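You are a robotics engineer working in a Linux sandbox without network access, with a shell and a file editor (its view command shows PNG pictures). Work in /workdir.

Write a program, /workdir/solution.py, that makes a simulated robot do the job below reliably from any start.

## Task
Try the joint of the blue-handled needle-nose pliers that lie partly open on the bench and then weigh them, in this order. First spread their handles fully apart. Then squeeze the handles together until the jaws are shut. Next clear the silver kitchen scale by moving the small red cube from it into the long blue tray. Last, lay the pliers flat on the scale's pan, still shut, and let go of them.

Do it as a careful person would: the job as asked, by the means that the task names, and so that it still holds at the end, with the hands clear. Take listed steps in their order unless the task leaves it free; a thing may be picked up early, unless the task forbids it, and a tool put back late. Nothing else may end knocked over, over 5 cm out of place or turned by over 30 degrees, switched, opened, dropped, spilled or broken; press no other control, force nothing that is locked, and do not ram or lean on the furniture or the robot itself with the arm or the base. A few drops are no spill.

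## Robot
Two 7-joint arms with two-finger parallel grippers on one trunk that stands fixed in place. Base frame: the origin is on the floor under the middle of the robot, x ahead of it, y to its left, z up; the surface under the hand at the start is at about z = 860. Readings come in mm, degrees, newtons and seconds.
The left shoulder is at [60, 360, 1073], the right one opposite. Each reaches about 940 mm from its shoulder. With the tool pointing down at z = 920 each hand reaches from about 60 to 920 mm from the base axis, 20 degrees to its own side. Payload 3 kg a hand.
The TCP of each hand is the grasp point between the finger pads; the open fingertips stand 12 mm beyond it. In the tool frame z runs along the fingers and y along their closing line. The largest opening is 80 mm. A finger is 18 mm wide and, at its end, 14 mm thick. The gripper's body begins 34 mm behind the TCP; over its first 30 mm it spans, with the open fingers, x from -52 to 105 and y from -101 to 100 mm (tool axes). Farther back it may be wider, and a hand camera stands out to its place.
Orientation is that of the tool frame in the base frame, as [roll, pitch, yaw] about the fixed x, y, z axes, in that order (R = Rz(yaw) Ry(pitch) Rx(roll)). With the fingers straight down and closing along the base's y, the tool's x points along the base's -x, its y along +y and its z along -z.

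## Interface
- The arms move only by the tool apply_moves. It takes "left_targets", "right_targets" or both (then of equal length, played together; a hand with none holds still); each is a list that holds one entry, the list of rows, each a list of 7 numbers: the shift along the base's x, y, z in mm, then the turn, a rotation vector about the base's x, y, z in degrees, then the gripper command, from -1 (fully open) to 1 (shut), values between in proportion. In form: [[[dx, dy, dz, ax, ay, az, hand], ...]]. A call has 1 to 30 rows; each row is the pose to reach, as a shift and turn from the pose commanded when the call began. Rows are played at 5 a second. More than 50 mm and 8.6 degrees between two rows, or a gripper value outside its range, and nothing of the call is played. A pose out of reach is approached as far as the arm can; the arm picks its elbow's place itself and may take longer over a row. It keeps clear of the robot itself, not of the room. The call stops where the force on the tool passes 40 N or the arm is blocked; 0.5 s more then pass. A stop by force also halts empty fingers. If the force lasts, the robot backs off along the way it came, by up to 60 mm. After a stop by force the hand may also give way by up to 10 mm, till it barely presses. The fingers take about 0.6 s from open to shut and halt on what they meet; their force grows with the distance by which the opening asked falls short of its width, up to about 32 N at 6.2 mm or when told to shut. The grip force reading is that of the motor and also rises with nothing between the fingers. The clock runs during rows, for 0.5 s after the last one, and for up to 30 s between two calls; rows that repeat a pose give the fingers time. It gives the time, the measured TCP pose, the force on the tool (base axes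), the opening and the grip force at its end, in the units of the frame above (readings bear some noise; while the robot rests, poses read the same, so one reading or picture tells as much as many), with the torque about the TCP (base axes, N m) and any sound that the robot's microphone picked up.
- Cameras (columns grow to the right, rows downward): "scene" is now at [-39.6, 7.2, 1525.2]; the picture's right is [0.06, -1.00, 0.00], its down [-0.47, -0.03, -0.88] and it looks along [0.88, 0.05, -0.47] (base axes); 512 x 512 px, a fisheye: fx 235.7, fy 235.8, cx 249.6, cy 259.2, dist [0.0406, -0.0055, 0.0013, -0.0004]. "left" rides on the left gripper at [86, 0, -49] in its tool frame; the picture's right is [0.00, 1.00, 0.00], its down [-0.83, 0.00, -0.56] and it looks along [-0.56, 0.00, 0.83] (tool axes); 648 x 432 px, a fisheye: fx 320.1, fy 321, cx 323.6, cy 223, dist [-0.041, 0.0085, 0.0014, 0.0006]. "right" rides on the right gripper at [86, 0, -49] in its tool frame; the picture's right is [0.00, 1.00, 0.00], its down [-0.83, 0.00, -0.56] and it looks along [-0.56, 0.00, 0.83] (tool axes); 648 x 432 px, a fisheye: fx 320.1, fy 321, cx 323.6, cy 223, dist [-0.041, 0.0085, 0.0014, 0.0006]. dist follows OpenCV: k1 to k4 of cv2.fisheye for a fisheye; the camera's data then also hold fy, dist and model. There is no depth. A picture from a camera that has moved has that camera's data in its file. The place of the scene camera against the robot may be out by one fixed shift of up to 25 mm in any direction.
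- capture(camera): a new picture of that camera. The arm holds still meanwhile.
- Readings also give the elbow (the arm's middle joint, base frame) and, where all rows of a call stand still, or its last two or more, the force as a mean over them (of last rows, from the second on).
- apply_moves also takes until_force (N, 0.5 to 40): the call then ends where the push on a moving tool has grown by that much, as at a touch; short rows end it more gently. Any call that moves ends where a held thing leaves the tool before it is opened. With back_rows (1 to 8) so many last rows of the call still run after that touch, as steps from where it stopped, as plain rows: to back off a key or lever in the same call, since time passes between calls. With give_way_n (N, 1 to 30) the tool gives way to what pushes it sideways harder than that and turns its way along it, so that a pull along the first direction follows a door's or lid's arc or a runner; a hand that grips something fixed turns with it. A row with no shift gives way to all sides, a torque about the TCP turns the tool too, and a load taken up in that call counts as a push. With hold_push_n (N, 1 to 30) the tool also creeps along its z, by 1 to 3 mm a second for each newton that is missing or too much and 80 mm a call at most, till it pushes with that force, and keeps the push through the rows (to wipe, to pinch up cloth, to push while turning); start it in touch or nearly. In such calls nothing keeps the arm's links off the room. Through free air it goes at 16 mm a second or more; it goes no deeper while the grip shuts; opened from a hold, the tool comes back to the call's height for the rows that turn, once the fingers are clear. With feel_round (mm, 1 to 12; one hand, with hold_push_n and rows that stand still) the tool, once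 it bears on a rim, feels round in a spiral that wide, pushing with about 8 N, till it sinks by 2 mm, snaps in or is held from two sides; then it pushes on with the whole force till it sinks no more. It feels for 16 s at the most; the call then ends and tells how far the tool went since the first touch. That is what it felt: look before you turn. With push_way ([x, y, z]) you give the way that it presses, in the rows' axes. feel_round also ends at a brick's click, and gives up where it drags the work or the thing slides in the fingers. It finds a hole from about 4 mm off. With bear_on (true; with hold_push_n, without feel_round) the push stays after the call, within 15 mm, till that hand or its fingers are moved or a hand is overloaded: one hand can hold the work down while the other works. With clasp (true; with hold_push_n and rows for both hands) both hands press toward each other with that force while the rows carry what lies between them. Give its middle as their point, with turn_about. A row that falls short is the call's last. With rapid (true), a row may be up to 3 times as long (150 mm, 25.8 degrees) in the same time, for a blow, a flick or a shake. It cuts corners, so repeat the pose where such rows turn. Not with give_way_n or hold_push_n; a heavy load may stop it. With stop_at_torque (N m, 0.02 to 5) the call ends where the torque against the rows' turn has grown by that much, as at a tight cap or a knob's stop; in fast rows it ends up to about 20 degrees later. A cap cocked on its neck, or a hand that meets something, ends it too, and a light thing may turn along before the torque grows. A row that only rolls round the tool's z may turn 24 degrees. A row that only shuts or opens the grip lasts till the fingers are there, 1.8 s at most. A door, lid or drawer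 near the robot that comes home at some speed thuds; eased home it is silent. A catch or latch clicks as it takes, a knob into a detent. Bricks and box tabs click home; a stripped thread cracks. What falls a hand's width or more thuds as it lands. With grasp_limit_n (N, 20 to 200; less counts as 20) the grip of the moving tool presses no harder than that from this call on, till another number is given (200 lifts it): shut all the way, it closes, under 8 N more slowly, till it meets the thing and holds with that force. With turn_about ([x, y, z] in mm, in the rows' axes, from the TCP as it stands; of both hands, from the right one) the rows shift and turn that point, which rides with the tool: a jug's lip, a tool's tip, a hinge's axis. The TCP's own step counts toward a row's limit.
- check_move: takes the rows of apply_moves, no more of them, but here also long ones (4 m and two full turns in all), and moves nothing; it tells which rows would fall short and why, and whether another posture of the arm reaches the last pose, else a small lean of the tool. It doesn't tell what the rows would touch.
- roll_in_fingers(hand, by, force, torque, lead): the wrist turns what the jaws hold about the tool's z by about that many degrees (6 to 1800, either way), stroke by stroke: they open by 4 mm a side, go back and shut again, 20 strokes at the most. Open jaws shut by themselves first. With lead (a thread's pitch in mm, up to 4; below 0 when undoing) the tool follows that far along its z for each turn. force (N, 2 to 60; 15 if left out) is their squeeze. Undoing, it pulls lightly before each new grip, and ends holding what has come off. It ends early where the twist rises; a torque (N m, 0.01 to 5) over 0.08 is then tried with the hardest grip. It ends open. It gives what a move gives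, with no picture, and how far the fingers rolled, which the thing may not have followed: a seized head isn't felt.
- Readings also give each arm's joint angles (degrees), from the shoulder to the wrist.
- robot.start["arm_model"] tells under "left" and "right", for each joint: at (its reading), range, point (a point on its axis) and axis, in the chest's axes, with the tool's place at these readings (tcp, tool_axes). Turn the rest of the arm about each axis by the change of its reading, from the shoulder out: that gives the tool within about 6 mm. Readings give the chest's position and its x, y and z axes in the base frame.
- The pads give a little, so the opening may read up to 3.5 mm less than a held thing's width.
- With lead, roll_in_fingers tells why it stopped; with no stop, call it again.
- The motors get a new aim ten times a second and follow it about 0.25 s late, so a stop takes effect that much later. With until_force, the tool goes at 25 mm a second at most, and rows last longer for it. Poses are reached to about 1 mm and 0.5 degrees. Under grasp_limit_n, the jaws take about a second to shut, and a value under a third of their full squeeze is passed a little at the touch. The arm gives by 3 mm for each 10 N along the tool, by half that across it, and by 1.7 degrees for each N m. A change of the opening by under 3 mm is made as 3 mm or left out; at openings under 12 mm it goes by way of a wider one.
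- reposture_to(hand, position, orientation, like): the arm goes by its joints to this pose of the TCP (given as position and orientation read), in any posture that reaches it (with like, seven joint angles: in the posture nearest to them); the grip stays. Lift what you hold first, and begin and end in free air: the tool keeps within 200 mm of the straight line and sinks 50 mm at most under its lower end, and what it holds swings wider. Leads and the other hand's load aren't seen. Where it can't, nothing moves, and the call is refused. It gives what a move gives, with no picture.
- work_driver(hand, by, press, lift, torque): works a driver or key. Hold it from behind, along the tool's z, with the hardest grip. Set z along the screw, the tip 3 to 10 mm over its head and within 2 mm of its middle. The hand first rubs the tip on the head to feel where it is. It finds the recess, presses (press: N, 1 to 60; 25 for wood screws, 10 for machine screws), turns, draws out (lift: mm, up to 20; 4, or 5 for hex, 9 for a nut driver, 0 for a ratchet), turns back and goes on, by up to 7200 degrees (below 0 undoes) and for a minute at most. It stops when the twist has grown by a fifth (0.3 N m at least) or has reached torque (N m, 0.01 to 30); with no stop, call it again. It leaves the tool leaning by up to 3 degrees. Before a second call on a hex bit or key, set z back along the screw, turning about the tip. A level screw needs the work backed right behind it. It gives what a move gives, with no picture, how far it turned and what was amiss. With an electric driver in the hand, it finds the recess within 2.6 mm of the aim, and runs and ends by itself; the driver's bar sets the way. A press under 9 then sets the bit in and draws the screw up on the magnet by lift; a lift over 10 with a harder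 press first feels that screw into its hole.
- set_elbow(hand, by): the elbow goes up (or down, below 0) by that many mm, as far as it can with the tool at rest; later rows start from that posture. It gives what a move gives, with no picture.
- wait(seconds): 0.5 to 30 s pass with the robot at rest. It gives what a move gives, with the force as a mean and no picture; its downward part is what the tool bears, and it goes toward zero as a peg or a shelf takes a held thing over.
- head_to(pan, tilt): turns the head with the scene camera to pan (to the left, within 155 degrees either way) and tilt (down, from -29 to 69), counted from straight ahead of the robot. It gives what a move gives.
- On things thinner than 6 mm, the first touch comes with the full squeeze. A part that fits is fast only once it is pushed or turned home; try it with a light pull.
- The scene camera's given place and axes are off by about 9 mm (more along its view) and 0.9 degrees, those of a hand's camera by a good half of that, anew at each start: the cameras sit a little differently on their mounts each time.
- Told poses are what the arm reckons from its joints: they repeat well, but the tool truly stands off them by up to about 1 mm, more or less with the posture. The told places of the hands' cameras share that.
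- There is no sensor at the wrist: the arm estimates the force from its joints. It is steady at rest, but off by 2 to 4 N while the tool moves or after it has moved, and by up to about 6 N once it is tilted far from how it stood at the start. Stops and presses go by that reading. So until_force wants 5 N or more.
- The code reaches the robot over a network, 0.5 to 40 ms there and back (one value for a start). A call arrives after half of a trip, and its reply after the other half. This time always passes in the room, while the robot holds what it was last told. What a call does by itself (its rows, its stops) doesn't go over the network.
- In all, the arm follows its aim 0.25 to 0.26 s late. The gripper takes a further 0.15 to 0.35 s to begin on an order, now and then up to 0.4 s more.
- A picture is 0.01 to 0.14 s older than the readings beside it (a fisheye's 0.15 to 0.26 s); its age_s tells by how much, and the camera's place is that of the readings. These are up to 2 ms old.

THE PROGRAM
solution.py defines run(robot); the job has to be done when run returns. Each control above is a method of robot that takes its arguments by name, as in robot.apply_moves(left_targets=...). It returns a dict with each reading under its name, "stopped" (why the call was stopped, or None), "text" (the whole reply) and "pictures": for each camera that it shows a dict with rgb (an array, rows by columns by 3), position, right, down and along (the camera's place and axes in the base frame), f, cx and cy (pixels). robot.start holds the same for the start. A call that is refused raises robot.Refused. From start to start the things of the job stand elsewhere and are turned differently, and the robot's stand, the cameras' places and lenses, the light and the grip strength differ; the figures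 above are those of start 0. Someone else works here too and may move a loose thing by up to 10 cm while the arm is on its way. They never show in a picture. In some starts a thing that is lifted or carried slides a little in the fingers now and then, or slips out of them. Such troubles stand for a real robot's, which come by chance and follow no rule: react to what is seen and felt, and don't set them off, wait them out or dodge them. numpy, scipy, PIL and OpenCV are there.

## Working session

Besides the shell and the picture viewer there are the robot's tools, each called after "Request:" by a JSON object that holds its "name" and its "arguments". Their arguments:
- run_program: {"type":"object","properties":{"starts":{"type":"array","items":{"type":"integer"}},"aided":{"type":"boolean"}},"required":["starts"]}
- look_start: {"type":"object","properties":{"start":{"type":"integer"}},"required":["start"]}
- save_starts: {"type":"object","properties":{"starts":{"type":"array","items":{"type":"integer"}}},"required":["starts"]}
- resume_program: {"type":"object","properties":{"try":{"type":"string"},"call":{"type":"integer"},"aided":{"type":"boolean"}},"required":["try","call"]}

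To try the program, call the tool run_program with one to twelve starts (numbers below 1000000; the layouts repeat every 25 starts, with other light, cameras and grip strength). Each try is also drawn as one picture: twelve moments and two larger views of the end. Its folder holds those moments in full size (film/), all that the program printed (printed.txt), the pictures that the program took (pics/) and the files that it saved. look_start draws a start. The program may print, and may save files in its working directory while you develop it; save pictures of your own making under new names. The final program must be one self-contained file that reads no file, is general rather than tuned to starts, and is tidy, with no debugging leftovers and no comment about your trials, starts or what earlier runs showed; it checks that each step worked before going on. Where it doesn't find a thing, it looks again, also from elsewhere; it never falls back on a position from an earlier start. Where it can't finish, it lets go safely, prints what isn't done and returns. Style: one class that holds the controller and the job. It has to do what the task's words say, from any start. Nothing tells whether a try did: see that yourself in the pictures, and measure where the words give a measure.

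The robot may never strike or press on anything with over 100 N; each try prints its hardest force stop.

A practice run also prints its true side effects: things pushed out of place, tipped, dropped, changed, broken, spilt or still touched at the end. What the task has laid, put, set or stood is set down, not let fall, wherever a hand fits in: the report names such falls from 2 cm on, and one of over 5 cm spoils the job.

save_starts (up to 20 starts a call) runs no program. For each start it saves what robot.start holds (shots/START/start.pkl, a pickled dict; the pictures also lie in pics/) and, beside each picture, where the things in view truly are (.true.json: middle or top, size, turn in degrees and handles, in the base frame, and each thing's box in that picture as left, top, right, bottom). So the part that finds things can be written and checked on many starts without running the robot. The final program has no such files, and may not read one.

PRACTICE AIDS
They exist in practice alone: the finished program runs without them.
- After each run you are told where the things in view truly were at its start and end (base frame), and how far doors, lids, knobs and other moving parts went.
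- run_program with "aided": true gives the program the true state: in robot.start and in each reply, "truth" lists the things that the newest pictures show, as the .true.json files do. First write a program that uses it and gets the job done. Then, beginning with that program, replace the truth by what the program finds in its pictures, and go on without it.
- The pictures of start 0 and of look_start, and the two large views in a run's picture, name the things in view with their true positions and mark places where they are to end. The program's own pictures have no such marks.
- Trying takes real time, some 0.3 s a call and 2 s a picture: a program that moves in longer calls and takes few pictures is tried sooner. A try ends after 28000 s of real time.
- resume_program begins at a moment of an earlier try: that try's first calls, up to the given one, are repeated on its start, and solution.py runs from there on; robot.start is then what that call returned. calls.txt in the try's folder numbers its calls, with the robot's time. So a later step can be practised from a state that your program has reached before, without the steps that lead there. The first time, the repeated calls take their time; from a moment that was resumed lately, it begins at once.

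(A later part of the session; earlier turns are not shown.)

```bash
    mask = cv2.morphologyEx(cv2.morphologyEx(mask, cv2.MORPH_CLOSE, np.ones((3, 3))),
                            cv2.MORPH_OPEN, np.ones((2, 2)), anchor=(0, 0))
    mask = cv2.medianBlur((evidence > 0).astype(np.uint8), 3)
    outlines, _ = cv2.findContours(mask, cv2.RETR_EXTERNAL, cv2.CHAIN_APPROX_NONE)
    pixels = np.vstack([np.zeros((0, 2), int)] + [line[:, 0] for line in outlines if len(line) > 20])
    unclear = cv2.dilate((evidence == 0).astype(np.uint8), np.ones((5, 5)), borderValue=1)
    pixels = pixels[unclear[pixels[:, 1], pixels[:, 0]] == 0]
    return pixels[:, 1], pixels[:, 0]


def silhouette_distance(kind, pose, eye, rays):
    """How far rays from the eye pass outside a thing's coloured part; negative through it."""
    if kind == "pliers":
        line = at_height(coloured_part(kind, pose), pose[2] + HANDLE_RADIUS) - eye
        squares = (line ** 2).sum(1) - (rays @ line.T) ** 2
        return np.sqrt(np.maximum(squares.min(1), 0.0)) - HANDLE_RADIUS
    box = bounding_box(kind, pose)
    drop = eye[2] - box[2]
    hits = eye[:2] + rays[:, :2] * drop / np.maximum(-rays[:, 2:], 0.05)
    if kind == "scale":
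        return plane_distance(hits, (pose, box[1] - 15.0, box[2])) - 15.0
    top = placed(lattice((-1, 1), (-1, 1)) * box[1], pose)
    corners = np.vstack([top, eye[:2] + (top - eye[:2]) * drop / (eye[2] - pose[2])])
    hull = corners[cv2.convexHull(corners.astype(np.float32), returnPoints=False).ravel()]
    normals = turned(np.roll(hull, -1, axis=0) - hull, -90.0)
    normals /= np.linalg.norm(normals, axis=1, keepdims=True)
    return (hits @ normals.T - (hull * normals).sum(1)).max(1)


class PliersJob:
    """Finds the things with the hand cameras, moves the arms and does the job."""

    def __init__(self, robot):
        self.robot = robot
        self.readings = dict(robot.start)
        self.hand = None
        self.grip = {hand: self.readings[hand + "_opening"] for hand in SIDE}
        self.rays = {hand: lens_rays(robot.start["pictures"][hand]) for hand in SIDE}
        self.mount = {hand: np.zeros(6) for hand in SIDE}
        self.calibrated = set()
        self.things = {}
        self.overview = None
        self.bench = BENCH
        self.holding = False
        self.hindered = False

    # ------------------------------------------------------------------ the job

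    def run(self):
        steps = [("spread the handles fully apart", self.spread_handles),
                 ("squeeze the handles shut", self.squeeze_handles),
                 ("move the cube into the tray", self.clear_scale),
                 ("lay the shut pliers on the pan", self.weigh_pliers),
                 ("leave the cube in the tray and the pliers on the pan", self.check_result)]
        try:
            self.use("left")
            while steps:
                name, attempt = steps[0]
                if not any(attempt() for _ in range(ATTEMPTS)):
                    raise RuntimeError("no attempt worked")
                print("Done:", name)
                steps.pop(0)
        except (RuntimeError, self.robot.Refused) as error:
            print(f"Stopping ({error}). Not done: " + "; ".join(name for name, _ in steps))
            self.let_go()

    def spread_handles(self):
        """Put the shut fingers between the handles and open them until the joint stops."""
        plan = self.prepare_pliers(self.spread_plans)
        if plan is None:
            return False
        self.travel(raised(plan.grasp, APPROACH), opening=0.0)
        if not self.land(plan.grasp):
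            return self.back_off()
        at_stop = handle_span(FULLY_OPEN, SPREAD_STATION - 4.0)[0] - 2 * FINGER_THICKNESS
        for opening in np.arange(at_stop, MAX_OPENING, 6.0):
            self.set_opening(opening)
            if at_stop - 4.0 < self.opening() < opening - 2.0:
                break
        self.set_opening(24.0)
        self.rise()
        self.look_at("pliers")
        return self.things["pliers"][4] > FULLY_OPEN - JOINT_TOLERANCE

    def squeeze_handles(self):
        """Shut the fingers round the handles, as far from the rivet as they fit."""
        plan = self.prepare_pliers(self.squeeze_plans)
        if plan is None or not self.take(plan):
            return False
        self.release(plan.width + 16.0)
        self.look_at("pliers")
        return self.things["pliers"][4] < JOINT_TOLERANCE

    def clear_scale(self):
        if not self.cube_in_tray():
            plan = self.approach("cube", self.cube_plans)
            if plan is None:
                self.survey()
                return False
            self.transfer(plan, "cube", onto="tray")
            self.look_at("cube")
        return self.cube_in_tray()

    def weigh_pliers(self):
        if not self.pliers_on_pan():
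            plan = self.prepare_pliers(self.weighing_plans)
            if plan is None:
                return False
            self.transfer(plan, "pliers", onto="scale")
            self.look_at("pliers")
        return self.pliers_on_pan()

    def check_result(self):
        """Look at everything from above with the hands clear, and mend what is amiss."""
        self.survey()
        if self.cube_in_tray() and self.pliers_on_pan(JOINT_TOLERANCE + 2.0):
            return True
        if self.clear_scale():
            self.look_at("pliers")
            self.weigh_pliers()
        return False

    def cube_in_tray(self):
        return plane_distance(self.things["cube"], self.box("tray")) < -(TRAY_WALL + 12.0)

    def pliers_on_pan(self, joint_limit=JOINT_TOLERANCE):
        pliers, scale = self.things["pliers"], self.things["scale"]
        off_middle = placed([MIDDLE_STATION, 0.0], pliers) - placed([PAN_OFFSET, 0.0], scale)
        return (np.linalg.norm(off_middle) < 20.0 and pliers[4] < joint_limit
                and plane_distance(footprint("pliers", pliers), self.box("scale")).max() < 3.0)

    def prepare_pliers(self, planner):
        """Get a plan for the left hand; where the pliers lie badly for it, move them first."""
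        if not self.things:
            self.survey()
        self.calibrate()
        plan = None if self.hindered else self.approach("pliers", planner)
        if plan is None:
            self.hindered = False
            self.move_pliers_aside()
            plan = self.approach("pliers", planner)
        return plan

    def move_pliers_aside(self):
        """Take the pliers by one handle, which leaves the joint be, to where there is room."""
        for hand in SIDE:
            if next(self.relocation_plans(hand), None) is None:
                continue
            self.use(hand)
            self.calibrate()
            plan = self.approach("pliers", self.relocation_plans)
            if plan is not None:
                self.transfer(plan, "pliers")
                break
        self.use("left")
        self.look_at("pliers")

    # ----------------------------------------------------------------- planning

    def box(self, kind):
        return bounding_box(kind, self.things[kind])

    def obstacles(self, besides):
        """Boxes for all things but one; the tray counts as its four walls."""
        tray, half, top = self.box("tray")
        boxes = [self.box(kind) for kind in KINDS if kind not in (besides, "tray")]
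        for way in np.array([[1, 0], [-1, 0], [0, 1], [0, -1]]):
            middle = placed(way * (half - TRAY_WALL / 2), tray)
            boxes.append((np.r_[middle, tray[2:]], np.where(way, TRAY_WALL / 2, half), top))
        return boxes

    def level_under(self, point):
        if "scale" in self.things and plane_distance(point, self.box("scale")) < 0.0:
            return self.bench + SIZE["scale"][2]
        if "tray" in self.things and plane_distance(point, self.box("tray")) < 0.0:
            return self.bench + TRAY_FLOOR
        return self.bench

    def room(self, hand, pose, opening, boxes):
        """The least margin that a hand pose leaves, to the things and to the arm's reach."""
        reach = min(spare_reach(hand, pose), spare_reach(hand, raised(pose, APPROACH)) + LEAST_ROOM)
        if reach < 0.0 or not wrist_allows(hand, pose):
            return -1.0
        points = hand_points(pose, opening)
        return min(reach, clearance(points, boxes), points[-len(BODY_POINTS):, 2].min() - self.bench - 12.0)

    def plan(self, cost, room, grasp, opening, width=None, goal=None, release=None):
        """A way of taking a thing; lean, turning and tight margins make it dearer."""
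        turn = unwound(self.hand, grasp)[3] - self.pose()[3]
        cost += abs(grasp[4]) + 2.0 * abs(grasp[5]) + 0.06 * abs(turn) + 2.0 * max(GOOD_ROOM - room, 0.0)
        return SimpleNamespace(cost=cost, grasp=grasp, opening=opening, width=width, goal=goal, release=release)

    def grasps_across(self, hand, pliers, station, opening, tilts=(0, 8, 16), least=LEAST_ROOM):
        """Hand poses, with their room, that close across the pliers' middle line."""
        point = placed([station, 0.0], pliers)
        level = max(self.level_under(point), pliers[2] - 5.0) + TIP_GAP
        boxes = self.obstacles("pliers")
        for yaw, tilt in product((pliers[3], pliers[3] + 180.0), tilts):
            grasp = finger_pose(point, level, yaw, leaning_out(hand, point, yaw, tilt), 0.0, opening)
            room = self.room(hand, grasp, opening, boxes)
            if room >= least:
                yield grasp, room

    def squeeze_station(self, joint):
        stations = np.arange(HOLD_STATION, 26.0, -2.0)
        return next((s for s in stations if handle_span(joint, s)[1] < MAX_OPENING - 10.0), stations[-1])

    def has_room_to_work(self, pliers, least):
        """Whether the left hand can spread, squeeze and take the pliers where they lie."""
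        spread = np.r_[placed([4.0, 0.0], pliers), pliers[2:4], FULLY_OPEN]
        swept = np.vstack([footprint("pliers", pliers), footprint("pliers", spread)])
        if min(plane_distance(swept, self.box(kind)).min() for kind in SIZE) < least:
            return False
        needs = ((SPREAD_STATION, 56.0), (self.squeeze_station(FULLY_OPEN) + 4.0, MAX_OPENING),
                 (HOLD_STATION, MAX_OPENING))
        return all(next(self.grasps_across("left", pliers, station, opening, least=least), None)
                   for station, opening in needs)

    def spread_plans(self, hand):
        pliers = self.things["pliers"]
        if self.has_room_to_work(pliers, LEAST_ROOM):
            for grasp, room in self.grasps_across(hand, pliers, SPREAD_STATION, 56.0):
                yield self.plan(0.0, room, grasp, 0.0)

    def squeeze_plans(self, hand):
        pliers = self.things["pliers"]
        station = self.squeeze_station(pliers[4])
        for grasp, room in self.grasps_across(hand, pliers, station, MAX_OPENING, least=2.0):
            yield self.plan(0.0, room, grasp, MAX_OPENING, handle_span(0.0, station)[1])

    def weighing_plans(self, hand):
        """The shut pliers fit within the pan along its diagonals."""
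        pliers, scale = self.things["pliers"], self.things["scale"]
        station = self.squeeze_station(pliers[4])
        width = handle_span(0.0, station)[1]
        boxes = [self.box("cube"), self.box("tray")]
        pan = placed([PAN_OFFSET, 0.0], scale)
        for opening in (MAX_OPENING, handle_span(pliers[4], station)[1] + 10.0):
            opening = min(opening, MAX_OPENING)
            for grasp, room in self.grasps_across(hand, pliers, station, opening, (0, 8, 16, 24), 2.0):
                for angle in range(0, 360, 45):
                    yaw = scale[3] + angle
                    goal = np.r_[pan - turned([MIDDLE_STATION, 0.0], yaw), self.box("scale")[2], yaw, 0.0]
                    release = carried(grasp, pliers, goal)
                    room_there = self.room(hand, release, width + 14.0, boxes)
                    turn = unwound(hand, release)[3] - unwound(hand, grasp)[3]
                    cost = 0.1 * abs(turn) + (0.0 if angle % 90 else 40.0) + MAX_OPENING - opening
                    if room_there >= LEAST_ROOM:
                        yield self.plan(cost, min(room, room_there), grasp, opening, width, goal, release)

    def cube_plans(self, hand):
        cube, tray = self.things["cube"], self.things["tray"]
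        width, boxes = SIZE["cube"][0], self.obstacles("cube")
        for face, tilt, opening in product(range(0, 360, 90), (0, 10, 20, 30, 40), (58.0, 44.0)):
            yaw = cube[3] + face
            tilts = (0,) if tilt == 0 else (tilt, -tilt)
            for lean in tilts:
                grasp = finger_pose(cube[:2], cube[2] + CUBE_TIP_GAP, yaw, lean, 0.0, opening)
                room = self.room(hand, grasp, opening, boxes)
                if room < 2.0:
                    continue
                for along, turn in product((0, 30, -30, 60, -60, 90, -90, 120, -120), range(-150, 180, 30)):
                    goal = np.r_[placed([along, 0.0], tray), tray[2] + TRAY_FLOOR, cube[3] + turn]
                    release = carried(grasp, cube, goal)
                    room_there = self.room(hand, release, width + 12.0, boxes)
                    swing = unwound(hand, release)[3] - unwound(hand, grasp)[3]
                    cost = 0.003 * along ** 2 + 0.1 * abs(swing) + 58.0 - opening
                    if room_there >= LEAST_ROOM:
                        yield self.plan(cost, min(room, room_there), grasp, opening, width, goal, release)

    def free_sites(self):
        """Places on the free bench where the pliers can be worked on, the nearest first."""
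        pliers = self.things["pliers"]
        free = self.free_bench()
        middle = placed([VIEW_STATION, 0.0], pliers)
        changes = lattice(range(-204, 205, 12), range(-204, 205, 12), range(-90, 91, 15))
        effort = np.hypot(changes[:, 0], changes[:, 1]) + 1.2 * np.abs(changes[:, 2])
        changes = changes[np.argsort(effort)][np.sort(effort) > 10.0]
        for least in (GOOD_ROOM, 2 * LEAST_ROOM):
            for dx, dy, turn in changes:
                yaw = pliers[3] + turn
                site = np.r_[middle + [dx, dy] - turned([VIEW_STATION, 0.0], yaw), self.bench, yaw, pliers[4]]
                ground = footprint("pliers", np.r_[site[:4], FULLY_OPEN])
                cells = np.clip(np.rint((ground - MAP[0, 0]) / MAP_CELL).astype(int), 0, np.array(free.shape) - 1)
                if free[cells[:, 0], cells[:, 1]].min() >= least and self.has_room_to_work(site, least):
                    yield site

    def relocation_plans(self, hand):
        pliers, boxes, opening = self.things["pliers"], self.obstacles("pliers"), 27.0
        grasps = []
        for side, index in product((1.0, -1.0), (32, 42, 50)):
            before, point, after = placed(handle_line(pliers[4], side)[index - 1:index + 2], pliers)
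            heading = np.degrees(np.arctan2(*(after - before)[::-1]))
            level = max(self.level_under(point), pliers[2] - 5.0) + TIP_GAP - 1.0
            for yaw, tilt, roll in product((heading, heading + 180.0), (0, 10, 20, 30), (0, 6, -6)):
                grasp = finger_pose(point, level, yaw, leaning_out(hand, point, yaw, tilt), roll, opening)
                room = self.room(hand, grasp, opening, boxes)
                if room >= LEAST_ROOM:
                    grasps.append((0.2 * index, grasp, room))
        for site in self.free_sites() if grasps else ():
            plans = []
            for cost, grasp, room in grasps:
                release = carried(grasp, pliers, site)
                room_there = self.room(hand, release, opening, boxes)
                if room_there >= LEAST_ROOM:
                    plans.append(self.plan(cost, min(room, room_there), grasp, opening,
                                           2 * HANDLE_RADIUS, site, release))
            if plans:
                yield from plans
                return

    def best_plan(self, planner):
        """The cheapest plan whose poses the arm agrees to."""
        for plan in sorted(planner(self.hand), key=lambda plan: plan.cost)[:12]:
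            poses = [raised(plan.grasp, APPROACH), plan.grasp]
            if plan.release is not None:
                poses.append(plan.release)
            rows = self.rows(self.path(poses, (250.0, 40.0)))
            reply = self.robot.check_move(**{self.hand + "_targets": [rows]})
            if not any("fall short" in key for key in reply):
                return plan
        return None

    def approach(self, kind, planner):
        """Look at a thing from where a plan would take it, and return a plan made from that look."""
        for _ in range(3):
            plan = self.best_plan(planner)
            if plan is None:
                return None
            expected = self.things[kind]
            self.look_at(kind, plan.grasp)
            if np.linalg.norm(self.things[kind][:2] - expected[:2]) < 15.0:
                break
        return self.best_plan(planner)

    def carrying_lift(self, plan, kind):
        """The lift at which the hand and its load just pass over everything on their way."""
        thing, boxes = self.things[kind], self.obstacles(kind)
        held = np.vstack([hand_points(plan.grasp, plan.width), at_height(footprint(kind, thing), thing[2])])
        lift = max(plan.goal[2] - thing[2], 0.0) + 8.0
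        for pose in self.path([np.r_[plan.release[:2], plan.grasp[2], plan.release[3:]]], CARRY_PACE):
            points = pose[:2] + turned(held[:, :2] - plan.grasp[:2], pose[3] - plan.grasp[3])
            for box in boxes:
                over = plane_distance(points, box) < 6.0
                if over.any():
                    lift = max(lift, box[2] + 10.0 - held[over, 2].min())
        return lift

    # ----------------------------------------------------------------- handling

    def take(self, plan):
        """Go down round a thing and shut the fingers; true if they hold it as planned."""
        self.travel(raised(plan.grasp, APPROACH), opening=plan.opening)
        if self.lower(plan.grasp, 8.0) > 3.0:
            return self.back_off()
        self.set_opening(plan.width, gently=True)
        self.set_opening(0.0)
        self.holding = abs(self.opening() - plan.width) < 6.0
        if not self.holding:
            self.release(plan.opening)
        return self.holding

    def transfer(self, plan, kind, onto=None):
        """Carry a thing low over the bench to its goal; put it back if the goal has gone."""
        if not self.take(plan):
            return
        start, width = self.things[kind], self.opening()
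        height = plan.grasp[2] + self.carrying_lift(plan, kind)
        over_start, over_goal = (raised(pose, height - pose[2]) for pose in (plan.grasp, plan.release))
        release, goal = plan.release, plan.goal
        arrived = self.move([over_start, over_goal], CARRY_PACE) and self.opening() > width - 6.0
        if arrived and onto and not self.still_there(onto):
            release, goal = plan.grasp, start
            arrived = self.move([over_start], CARRY_PACE)
        if self.opening() > width - 6.0:
            if not arrived:
                release = raised(self.pose(), plan.grasp[2] - start[2] + self.bench - self.pose()[2])
            self.lower(raised(release, -2.5), 6.0)
            self.release(max(width + 13.0, 26.0))
        else:
            self.holding = False
            self.rise()
        if arrived:
            self.things[kind] = goal
        if goal is start or not arrived:
            self.survey()

    def release(self, opening):
        self.set_opening(min(opening, MAX_OPENING), gently=True)
        self.holding = False
        self.rise()

    def lower(self, pose, force):
        """Go down to a pose or until something is in the way; return the height that is left."""
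        left = self.pose()[2] - pose[2]
        for _ in range(3):
            before = left
            self.move([pose], TOUCH_PACE, until_force=force)
            left = self.pose()[2] - pose[2]
            if not self.readings["stopped"] or left < 4.0 or before - left < 2.0:
                break
        return left

    def land(self, pose):
        """Feel for the bench under a pose and take up the pose over it; false if something is there."""
        depth = TIP_GAP + 7.0
        error = self.lower(raised(pose, -depth), 6.0) - depth + TIP_GAP
        if abs(error) > 5.0:
            return False
        self.bench += error
        for thing in self.things.values():
            thing[2] += error
        return self.move([raised(pose, error)], TOUCH_PACE)

    def back_off(self):
        """Leave after meeting something unforeseen; a second time, the pliers are moved aside."""
        self.rise()
        self.survey()
        return False

    def let_go(self):
        """Set down whatever is held and lift the hand clear."""
        try:
            if self.holding:
                self.lower(raised(self.pose(), self.bench - self.pose()[2]), 6.0)
                self.release(self.opening() + 14.0)
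            self.rise()
        except self.robot.Refused as error:
            print("The hand could not be withdrawn:", error)

    # ------------------------------------------------------------------- motion

    def use(self, hand):
        """Park the other arm at its side and work with this one."""
        if hand != self.hand:
            self.hand = "right" if hand == "left" else "left"
            self.travel(np.array([450.0, 440.0 * SIDE[self.hand], 1200.0, 0.0, 0.0, 0.0]))
            self.hand = hand

    def pose(self):
        axes = Rotation.from_euler("xyz", self.readings[self.hand + "_orientation"], degrees=True)
        roll, pitch, yaw = Rotation.from_matrix(axes.as_matrix() @ POINTING_DOWN).as_euler("xyz", degrees=True)
        return unwound(self.hand, np.r_[self.readings[self.hand + "_position"], yaw, -pitch, roll])

    def opening(self):
        return self.readings[self.hand + "_opening"]

    def path(self, waypoints, pace):
        """Poses from the present one through the waypoints, one for each row."""
        poses, start = [], self.pose()
        for goal in waypoints:
            goal = unwound(self.hand, goal)
            change = goal - start
            count = int(max(np.linalg.norm(change[:3]) / pace[0], np.linalg.norm(change[3:]) / pace[1])) + 1
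            poses += [within_reach(self.hand, start + change * (k + 1) / count) for k in range(count)]
            start = goal
        return poses

    def rows(self, poses, openings=None):
        """Rows of a call that begins at the present pose."""
        start, rows, turn = self.pose(), [], np.zeros(3)
        for pose, opening in zip(poses, openings or [self.grip[self.hand]] * len(poses)):
            short = Rotation.from_matrix(rotation(pose) @ rotation(start).T).as_rotvec(degrees=True)
            long = short * (1.0 - 360.0 / max(np.linalg.norm(short), 1e-9))
            turn = short if np.linalg.norm(short - turn) <= np.linalg.norm(long - turn) else long
            command = np.clip(1.0 - 2.0 * opening / MAX_OPENING, -1.0, 1.0)
            rows.append([float(value) for value in (*(pose[:3] - start[:3]), *turn, command)])
        return rows

    def play(self, poses, openings=None, **options):
        rows = self.rows(poses, openings)
        self.readings.update(self.robot.apply_moves(**{self.hand + "_targets": [rows]}, **options))
        return not self.readings["stopped"]

    def move(self, waypoints, pace, **options):
        """Move through the waypoints; true if the hand got to the last one."""
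        poses = self.path(waypoints, pace)
        poses.append(poses[-1])
        for first in range(0, len(poses), 30):
            if not self.play(poses[first:first + 30], **options):
                return False
        miss = self.pose() - poses[-1]
        return np.linalg.norm(miss[:3]) < 5.0 and np.abs(wrap(miss[3:])).max() < 3.0

    def travel(self, goal, opening=None):
        """Go to a pose in free air, over the top of the things."""
        if opening is not None:
            self.grip[self.hand] = opening
        start = self.pose()
        waypoints = [goal]
        if np.linalg.norm((goal - start)[:2]) > 80.0 or abs(wrap(goal[3] - start[3])) > 20.0:
            height = self.bench + VIEW_HEIGHT
            waypoints = [raised(pose, height - pose[2]) for pose in (start, goal) if pose[2] < height - 5.0] + [goal]
        if not (self.move(waypoints, FREE_PACE) or self.move([goal], CARRY_PACE, until_force=15.0)):
            raise RuntimeError("the arm did not get where it was sent")
        if opening is not None and abs(self.opening() - opening) > 2.0:
            self.set_opening(opening)

    def rise(self):
        self.move([raised(self.pose(), 20.0), raised(self.pose(), APPROACH + 10.0)], CARRY_PACE)

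    def set_opening(self, opening, gently=False):
        count = int(abs(opening - self.opening()) / 4.0) + 1 if gently else 1
        openings = [*np.linspace(self.opening(), opening, count + 1)[1:], opening, opening]
        self.grip[self.hand] = opening
        self.play([self.pose()] * len(openings), openings)

    # ------------------------------------------------------------------ looking

    def survey(self):
        """Find all things from above, going on to other lookouts while one is missing."""
        missing = list(KINDS)
        for number, lookout in enumerate(LOOKOUTS):
            x, y, z, yaw = lookout
            side = SIDE[self.hand]
            self.travel(np.array([x, side * y, z, side * yaw, 0.0, 0.0]), opening=MAX_OPENING)
            view = self.capture()
            if number == 0:
                self.overview = view
            missing = [kind for kind in missing if not self.locate(view, kind, search=True)]
            if not missing:
                return
        raise RuntimeError("not found: " + ", ".join(missing))

    def viewpoint(self, kind, yaw, tilt):
        """The pose from which the hand camera looks at a thing from close by."""
        thing = self.things[kind]
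        point = np.r_[placed([VIEW_STATION if kind == "pliers" else 0.0, 0.0], thing), thing[2]]
        pose = np.array([0.0, 0.0, thing[2] + VIEW_HEIGHT, yaw, np.clip(tilt, -24.0, 8.0), 0.0])
        eye, sight = rotation(pose) @ CAMERA_PLACE, rotation(pose) @ CAMERA_AXIS
        pose[:2] = (point - eye + sight * (VIEW_HEIGHT + eye[2]) / sight[2])[:2]
        return within_reach(self.hand, pose)

    def look_at(self, kind, like=None):
        """Update the things from close by, with the hand turned like a given pose or as it is."""
        like = self.pose() if like is None else like
        for _ in range(2):
            pose = self.viewpoint(kind, like[3], like[4])
            if not wrist_allows(self.hand, pose):
                pose = self.viewpoint(kind, bearing(self.hand, pose), 0.0)
            self.travel(pose, opening=MAX_OPENING)
            view = self.capture()
            found = {other: self.locate(view, other) for other in KINDS}
            if found[kind] and False not in found.values():
                return view
            self.survey()
            like = np.r_[like[:3], bearing(self.hand, self.things[kind]), 0.0, 0.0]
        return None

    def still_there(self, kind):
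        """Whether a thing is where it was, as far as the camera of the laden hand can tell."""
        before = self.things[kind]
        found = self.locate(self.capture(), kind)
        return found is not False and np.linalg.norm(self.things[kind][:2] - before[:2]) < 10.0

    def calibrate(self):
        """Find how the hand camera sits on its mount, from the pliers seen from two sides."""
        for _ in range(3):
            if self.hand in self.calibrated:
                return
            views, poses = [], []
            for turn in (-55.0, 55.0):
                yaw = bearing(self.hand, self.things["pliers"]) + SIDE[self.hand] * turn
                view = self.look_at("pliers", np.array([0.0, 0.0, 0.0, yaw, 0.0, 0.0]))
                if view is not None:
                    views.append(view)
                    poses.append(self.things["pliers"])
            if len(views) == 2 and self.fit_mount(views, poses):
                self.calibrated.add(self.hand)
                for view, kind in product([self.overview, views[-1]], KINDS):
                    self.locate(view, kind)

    def capture(self):
        self.readings.update(self.robot.capture(camera=self.hand))
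        return self.view_of(self.readings["pictures"][self.hand])

    def view_of(self, picture):
        rays = self.rays[self.hand]
        axes = np.column_stack([picture["right"], picture["down"], picture["along"]])
        usable = ((rays[..., 2] > np.cos(np.radians(LENS_ANGLE))) & (rays @ axes[2] < -0.35)
                  & ~hidden_by_hand(rays @ (axes.T @ rotation(self.pose())), self.opening()))
        evidence = colour_evidence(picture["rgb"], usable)
        edges = {kind: rays[colour_edges(evidence[kind])] for kind in KINDS}
        return SimpleNamespace(hand=self.hand, picture=picture, axes=axes, evidence=evidence, edges=edges)

    def camera(self, view, mount=None):
        """The true place and axes of the camera of a view."""
        mount = self.mount[view.hand] if mount is None else mount
        return (np.asarray(view.picture["position"]) + view.axes @ mount[:3],
                view.axes @ Rotation.from_rotvec(mount[3:], degrees=True).as_matrix())

    def sample(self, view, image, points):
        """The values of an image at points of the room; zero outside the picture."""
        eye, axes = self.camera(view)
        columns, rows = (np.rint(value).astype(int) for value in lens_pixels(view.picture, (points - eye) @ axes))
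        inside = (rows >= 0) & (rows < image.shape[0]) & (columns >= 0) & (columns < image.shape[1])
        return np.where(inside, image[np.where(inside, rows, 0), np.where(inside, columns, 0)], 0)

    def locate(self, view, kind, search=False):
        """Update a thing from a view. True: found; False: not where it was; None: out of sight."""
        known = self.things.get(kind)
        if known is not None:
            if self.agreement(view, kind, known)[0] < (0.6 if search or kind in ("pliers", "cube") else 0.2):
                if not search:
                    return None
            elif self.accept(view, kind, [known]):
                return True
        return search and self.accept(view, kind, self.guesses(view, kind))

    def accept(self, view, kind, guesses):
        """Fit each guess and keep the best fit, if it is a good one."""
        fits = [self.fit(view, kind, guess) for guess in guesses]
        rated = [(*self.agreement(view, kind, pose), pose) for pose in fits]
        least_seen = 0.5 if kind in ("pliers", "cube") else 0.15
        good = [(match, pose) for seen, match, pose in rated if seen > least_seen and match > 0.75]
        if not good:
            return False
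        pose = max(good, key=lambda entry: entry[0])[1]
        if kind == "scale":
            pose[3] += 0.0 if self.display_is_ahead(view, pose) else 180.0
        self.things[kind] = pose
        return True

    def display_is_ahead(self, view, scale):
        """Whether the scale's yaw points to its end with the greenish display."""
        if "scale" in self.things:
            return abs(wrap(scale[3] - self.things["scale"][3])) < 90.0
        greenness = np.log(cv2.blur(view.picture["rgb"], (3, 3)) + 5.0) @ [-0.5, 1.0, -0.5]
        zone = lattice(DISPLAY_OFFSET + np.linspace(-9.0, 9.0, 7), np.linspace(-28.0, 28.0, 20))
        ahead, behind = (np.percentile(self.sample(view, greenness, at_height(
            placed(way * zone, scale), scale[2] + SIZE["scale"][2])), 75) for way in (1.0, -1.0))
        return ahead >= behind

    def guesses(self, view, kind):
        """Rough poses of a thing from its colour alone."""
        if kind == "cube":
            return self.cube_guesses(view)
        z = self.bench + coloured_height(kind)
        seen = self.sample(view, view.evidence[kind], at_height(MAP, z)).astype(np.float32)
        if kind == "pliers":
            shapes = [np.array([0.0, 0.0, 0.0, yaw, joint]) for yaw in range(0, 360, 6) for joint in (2, 14, 27)]
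        else:
            shapes = [np.array([0.0, 0.0, 0.0, yaw]) for yaw in range(0, 180, 6)]
        best_score, best = 0.0, []
        for shape in shapes:
            cells = np.rint(coloured_part(kind, shape) / MAP_CELL).astype(int)
            half = np.abs(cells).max() + 6
            inside = np.zeros((2 * half + 1, 2 * half + 1), np.float32)
            inside[cells[:, 0] + half, cells[:, 1] + half] = 1.0
            inside = cv2.dilate(inside, np.ones((3, 3)))
            rim = cv2.dilate(inside, np.ones((7, 7))) - inside
            template = inside / inside.sum() - 0.7 * rim / rim.sum()
            scores = cv2.filter2D(seen, -1, template, borderType=cv2.BORDER_CONSTANT)
            cell = np.unravel_index(scores.argmax(), scores.shape)
            if scores[cell] > best_score:
                best_score, best = scores[cell], [np.r_[MAP[cell], self.bench, shape[3:]]]
        return best

    def cube_guesses(self, view):
        """One guess for each red patch and third of a quarter turn."""
        eye, axes = self.camera(view)
        _, _, stats, centres = cv2.connectedComponentsWithStats((view.evidence["cube"] > 0).astype(np.uint8))
        guesses = []
        for column, row in np.rint(centres[1:][stats[1:, cv2.CC_STAT_AREA] > 60]).astype(int):
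            ray = axes @ self.rays[view.hand][row, column]
            for level in self.bench + np.array([SIZE["scale"][2], TRAY_FLOOR, 0.0]):
                point = (eye + ray * (level + 20.0 - eye[2]) / ray[2])[:2]
                if abs(self.level_under(point) - level) < 1.0:
                    break
            near = ("cube" not in self.things or self.level_under(point) > self.bench
                    or np.all(point < self.things["cube"][:2] + [150.0, 250.0]))
            if near:
                guesses += [np.r_[point, level, yaw] for yaw in (0.0, 30.0, 60.0)]
        return guesses

    def edge_errors(self, view, kind, pose, edges, mount=None):
        """How far edges lie off a thing's silhouette, in units of their likely error."""
        eye, axes = self.camera(view, mount)
        rays = edges @ axes.T
        height = eye[2] - pose[2]
        error = 0.004 * height / np.maximum(-rays[:, 2], 0.3) ** (1 if kind == "pliers" else 2)
        return silhouette_distance(kind, pose, eye, rays) / error

    def near_edges(self, view, kind, pose, reach):
        eye, axes = self.camera(view)
        edges = view.edges[kind]
        edges = edges[np.abs(silhouette_distance(kind, pose, eye, edges @ axes.T)) < reach]
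        return edges[::len(edges) // 400 + 1]

    def fit(self, view, kind, guess):
        """The pose near a guess at which a thing's silhouette best fits the edges of its colour."""
        free = [0, 1, 2, 3, 4] if kind == "pliers" else [0, 1, 3]
        pose = np.array(guess, float)

        def residuals(values, edges):
            pose[free] = values
            return np.r_[self.edge_errors(view, kind, pose, edges), (values - guess[free]) / 6.0]

        for reach, softness in ((22.0, 4.0), (6.0, 1.0)):
            edges = self.near_edges(view, kind, pose, reach)
            if len(edges) < 20:
                break
            pose[free] = least_squares(residuals, pose[free], args=(edges,), loss="soft_l1",
                                       f_scale=softness, max_nfev=25).x
        return pose

    def agreement(self, view, kind, pose):
        """The share of a thing that a view could show, and how well its colour fills just that."""
        evidence = view.evidence[kind]
        top = at_height(coloured_part(kind, pose), pose[2] + coloured_height(kind))
        seen = np.mean(self.sample(view, evidence, top) != 0)
        eye, axes = self.camera(view)
        middle = top.mean(0)
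        radius = np.linalg.norm(top - middle, axis=1).max() + 45.0
        distance = np.linalg.norm(middle - eye)
        cone = self.rays[view.hand] @ (axes.T @ (middle - eye) / distance)
        rows, columns = np.nonzero((evidence != 0) & (cone > np.sqrt(max(1.0 - (radius / distance) ** 2, 0.0))))
        rows, columns = rows[::len(rows) // 9000 + 1], columns[::len(rows) // 9000 + 1]
        outside = silhouette_distance(kind, pose, eye, self.rays[view.hand][rows, columns] @ axes.T)
        own = evidence[rows, columns] > 0
        within, around = own[outside < -1.0], own[(outside > 2.5) & (outside < 12.0)]
        if len(within) < 10:
            return 0.0, 0.0
        return seen, within.mean() - (around.mean() if len(around) > 10 else 0.0)

    def fit_mount(self, views, poses):
        """Fit the camera's shift and turn on its mount; false if the views do not agree."""
        if self.overview.hand == self.hand:
            from_above = self.fit(self.overview, "pliers", poses[0])
            if self.agreement(self.overview, "pliers", from_above)[1] > 0.75:
                views, poses = views + [self.overview], poses + [from_above]
        edges = [self.near_edges(view, "pliers", pose, 3.0) for view, pose in zip(views, poses)]
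        level = self.level_under(placed([VIEW_STATION, 0.0], poses[0]))

        def errors(values):
            return [self.edge_errors(view, "pliers", values[6:], rays, values[:6])
                    for view, rays in zip(views, edges)]

        def residuals(values):
            weighted = [error * np.sqrt(40.0 / len(error)) for error in errors(values)]
            return np.r_[np.concatenate(weighted), values[:3] / 3.5, values[3:6] / 0.4, (values[8] - level) / 1.0]

        values = least_squares(residuals, np.r_[np.zeros(6), poses[0]], max_nfev=40).x
        if np.linalg.norm(values[:3]) > 14.0 or max(np.median(np.abs(error)) for error in errors(values)) > 1.0:
            return False
        self.mount[self.hand] = values[:6]
        return True

    def free_bench(self):
        """For each cell of the map, the distance to the nearest unknown thing or the bench's edge."""
        wood = self.sample(self.overview, self.overview.evidence["wood"], at_height(MAP, self.bench)) > 0
        for kind in KINDS:
            wood |= plane_distance(MAP, self.box(kind)) < (10.0 if kind == "pliers" else 30.0)
        wood = cv2.morphologyEx(wood.astype(np.uint8), cv2.MORPH_CLOSE, np.ones((4, 4)))
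        return cv2.distanceTransform(wood, cv2.DIST_L2, 5) * MAP_CELL


def run(robot):
    PliersJob(robot).run()
E
python3 - <<'E'
s=open('/workdir/main.py').read()
s=s.replace("""    mask = (evidence > 0).astype(np.uint8)
    mask = cv2.morphologyEx(cv2.morphologyEx(mask, cv2.MORPH_CLOSE, np.ones((3, 3))),
                            cv2.MORPH_OPEN, np.ones((2, 2)), anchor=(0, 0))
""","")
open('/workdir/main.py','w').write(s)
E
cat > dev/offline.py <<'E'
import sys,pickle,json,time; sys.path.insert(0,'.')
from main import *
np.set_printoptions(precision=1,suppress=True,linewidth=200)
def truth(s):
    th={}
    for c in ['scene','right','left']:
        for t in json.load(open(f'shots/{s}/pics/000_{c}.true.json'))['things']:
            if 'top' not in t: th[t['name']]=t
    return conv(th)
def conv(th):
    h=th['pliers handle']
    T={'pliers':np.r_[h['pivot'][:2],h['pivot'][2]-5,th['needle-nose pliers']['yaw']-h['now']/2,h['now']]}
    for k,n,o in[('scale','kitchen scale',-90),('tray','parts tray',0),('cube','test cube',0)]:
        T[k]=np.r_[th[n]['centre'][:2],th[n]['foot_top_z'][0],th[n]['yaw']+o]
    return T
def err(k,a,b):
    d=a-b; p={'tray':180,'cube':90}.get(k,360); d[3]=(d[3]+p/2)%p-p/2; return d
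class R: pass
if __name__=='__main__':
  for s in range(20):
    r=R(); r.start=pickle.load(open(f'shots/{s}/start.pkl','rb')); T=truth(s)
    j=PliersJob(r); j.hand='left'; t=time.time()
    v=j.view_of(r.start['pictures']['left']); o=[]
    for k in KINDS:
        ok=j.locate(v,k,search=True)
        o.append(f"{k} {err(k,j.things[k],T[k])} %.2f/%.2f"%j.agreement(v,k,j.things[k]) if ok else f'{k} NO %.2f/%.2f'%j.agreement(v,k,T[k]))
    print(s,' | '.join(o),'%.1fs'%(time.time()-t))
E
python3 dev/offline.py
```

```text
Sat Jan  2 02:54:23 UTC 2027
0 scale [-10.2   2.9   0.    0.1] 0.94/0.95 | tray [1.5 0.6 0.  0.1] 1.00/0.90 | pliers [ 15.5 -13.4 -25.8   0.3   2.5] 1.00/0.94 | cube NO 1.00/0.67 1.3s
1 scale NO 0.92/0.66 | tray NO 1.00/0.36 | pliers NO 1.00/-0.26 | cube [ 24.5 -19.6 -18.   -5.3] 1.00/1.00 1.2s
2 scale [ 3.3 -1.2  0.   0.5] 0.92/1.00 | tray [ 12.3 -12.1   0.   -0.1] 0.98/0.95 | pliers NO 0.95/0.59 | cube [  6.1  -1.3   0.  -22.9] 1.00/0.89 1.3s
3 scale [-12.2  -1.5   0.    0.2] 0.96/0.84 | tray [  3.2 -15.1   0.   -0.2] 1.00/0.93 | pliers [ 16.7 -19.7 -22.1   0.3   3.2] 1.00/0.97 | cube NO 1.00/0.61 1.3s
4 scale [ 5.3 -5.4  0.  -0.2] 0.93/0.95 | tray NO 0.93/0.56 | pliers [  8.2 -16.6  -2.3   0.7   2.1] 1.00/1.00 | cube [ 6.1 -7.8  0.  -2.6] 1.00/0.98 1.3s
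5 scale [-5.3 -0.4  0.   0.9] 0.81/0.98 | tray [ 9.1 -6.1  0.   1.4] 1.00/0.89 | pliers [ 19.1 -18.5 -25.1  -0.3   4. ] 1.00/0.89 | cube NO 0.56/0.78 1.2s
6 scale [ 2.7  0.3  0.  -0.3] 0.91/1.00 | tray [ 7.5  1.2  0.  -4.7] 0.98/0.90 | pliers NO 1.00/0.67 | cube [ 5.7 -0.3  0.  13. ] 1.00/0.95 1.2s
7 scale [ 5.4 -0.6  0.  -0.6] 0.94/0.79 | tray [  1.1 -17.3   0.   -0. ] 0.98/1.00 | pliers [-21.9  32.3  51.6   0.4  -4.7] 1.00/0.94 | cube [ 5.4 -1.3  0.   7.9] 1.00/0.84 1.3s
8 scale [8.8 5.1 0.  0.3] 0.91/0.87 | tray [14.9 -6.7  0.   0.9] 0.81/0.97 | pliers [-5.  14.2 20.7  0.1 -1.7] 1.00/1.00 | cube [ 14.8   2.5   0.  -17.5] 1.00/0.91 1.2s
9 scale NO 0.95/0.49 | tray [ -4.2 -19.9   0.   -1. ] 1.00/0.93 | pliers [-33.1  31.9  59.   -0.1  -4.5] 1.00/0.88 | cube NO 1.00/0.59 1.3s
10 scale [-5.5 -1.9  0.  -0.6] 0.90/0.98 | tray [ -7.3 -17.6   0.   -0.8] 1.00/0.96 | pliers [ -4.9 -10.   -1.4  -0.5   1.6] 1.00/0.97 | cube [-1.1 -0.8  0.  -6.6] 1.00/0.96 1.2s
11 scale [-0.2 -3.7  0.   0. ] 0.91/1.00 | tray [  4.2 -16.7   0.   -0.3] 1.00/0.94 | pliers [ 14.  -21.8 -15.4  -0.7   2.1] 1.00/0.99 | cube [  1.1  -5.6   0.  -12.2] 1.00/0.91 1.2s
12 scale [10.6  0.6  0.   0.6] 0.91/0.94 | tray NO 0.97/0.49 | pliers [ 20.8 -10.5  -5.2   0.1   1.6] 1.00/1.00 | cube [18.3 -2.9  0.  17.2] 1.00/0.93 1.2s
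13 scale [-11.4  -4.2   0.   -0.2] 0.95/0.96 | tray [-9.5 11.5  0.   3.8] 1.00/0.85 | pliers NO 1.00/0.51 | cube [-6.9 -3.3  0.  -3.9] 1.00/0.89 1.3s
14 scale [-10.3  -1.6   0.    1.6] 0.96/0.88 | tray [ 4.6 -9.   0.  -1.3] 0.77/0.94 | pliers [ 3.1 -8.5 -5.7  0.5  0.2] 1.00/1.00 | cube [  3.8  -6.8   0.  -30.5] 1.00/0.77 1.3s
15 scale [ 1.4 -6.1  0.  -0.2] 0.94/0.95 | tray [ 4.3 -2.5  0.  -0.7] 0.98/0.89 | pliers [ 11.6  -9.8 -17.7  -0.7   0.9] 1.00/1.00 | cube [ 0.7 -6.6  0.  -2. ] 1.00/0.89 1.2s
16 scale [-8.4 -0.4  0.  -0.7] 0.88/0.99 | tray [-4.1  6.7  0.  -5.2] 1.00/0.87 | pliers [-2.4 -5.1 -9.3 -1.2  0.9] 1.00/1.00 | cube [-10.3   3.3   0.   -1.3] 1.00/0.93 1.3s
17 scale [-7.9 -7.   0.  -0.2] 0.89/1.00 | tray [ -1.4 -10.7   0.   -2.8] 0.96/0.88 | pliers [-9.4 -3.7  5.8  0.4 -0.3] 1.00/1.00 | cube [-5.6 -7.8  0.   2.6] 1.00/0.93 1.2s
18 scale [-15.   7.   0.  -0.] 0.95/0.94 | tray [ 0.2 31.4  0.   1. ] 1.00/0.79 | pliers [  7.8 -22.4 -35.9  -1.5   5. ] 1.00/0.78 | cube NO 1.00/0.53 1.4s
19 scale [-6.7 -1.   0.   0.2] 0.95/0.90 | tray [ 6.7  0.8  0.  -0.4] 0.68/0.98 | pliers NO 1.00/0.60 | cube NO 1.00/0.54 1.3s
```

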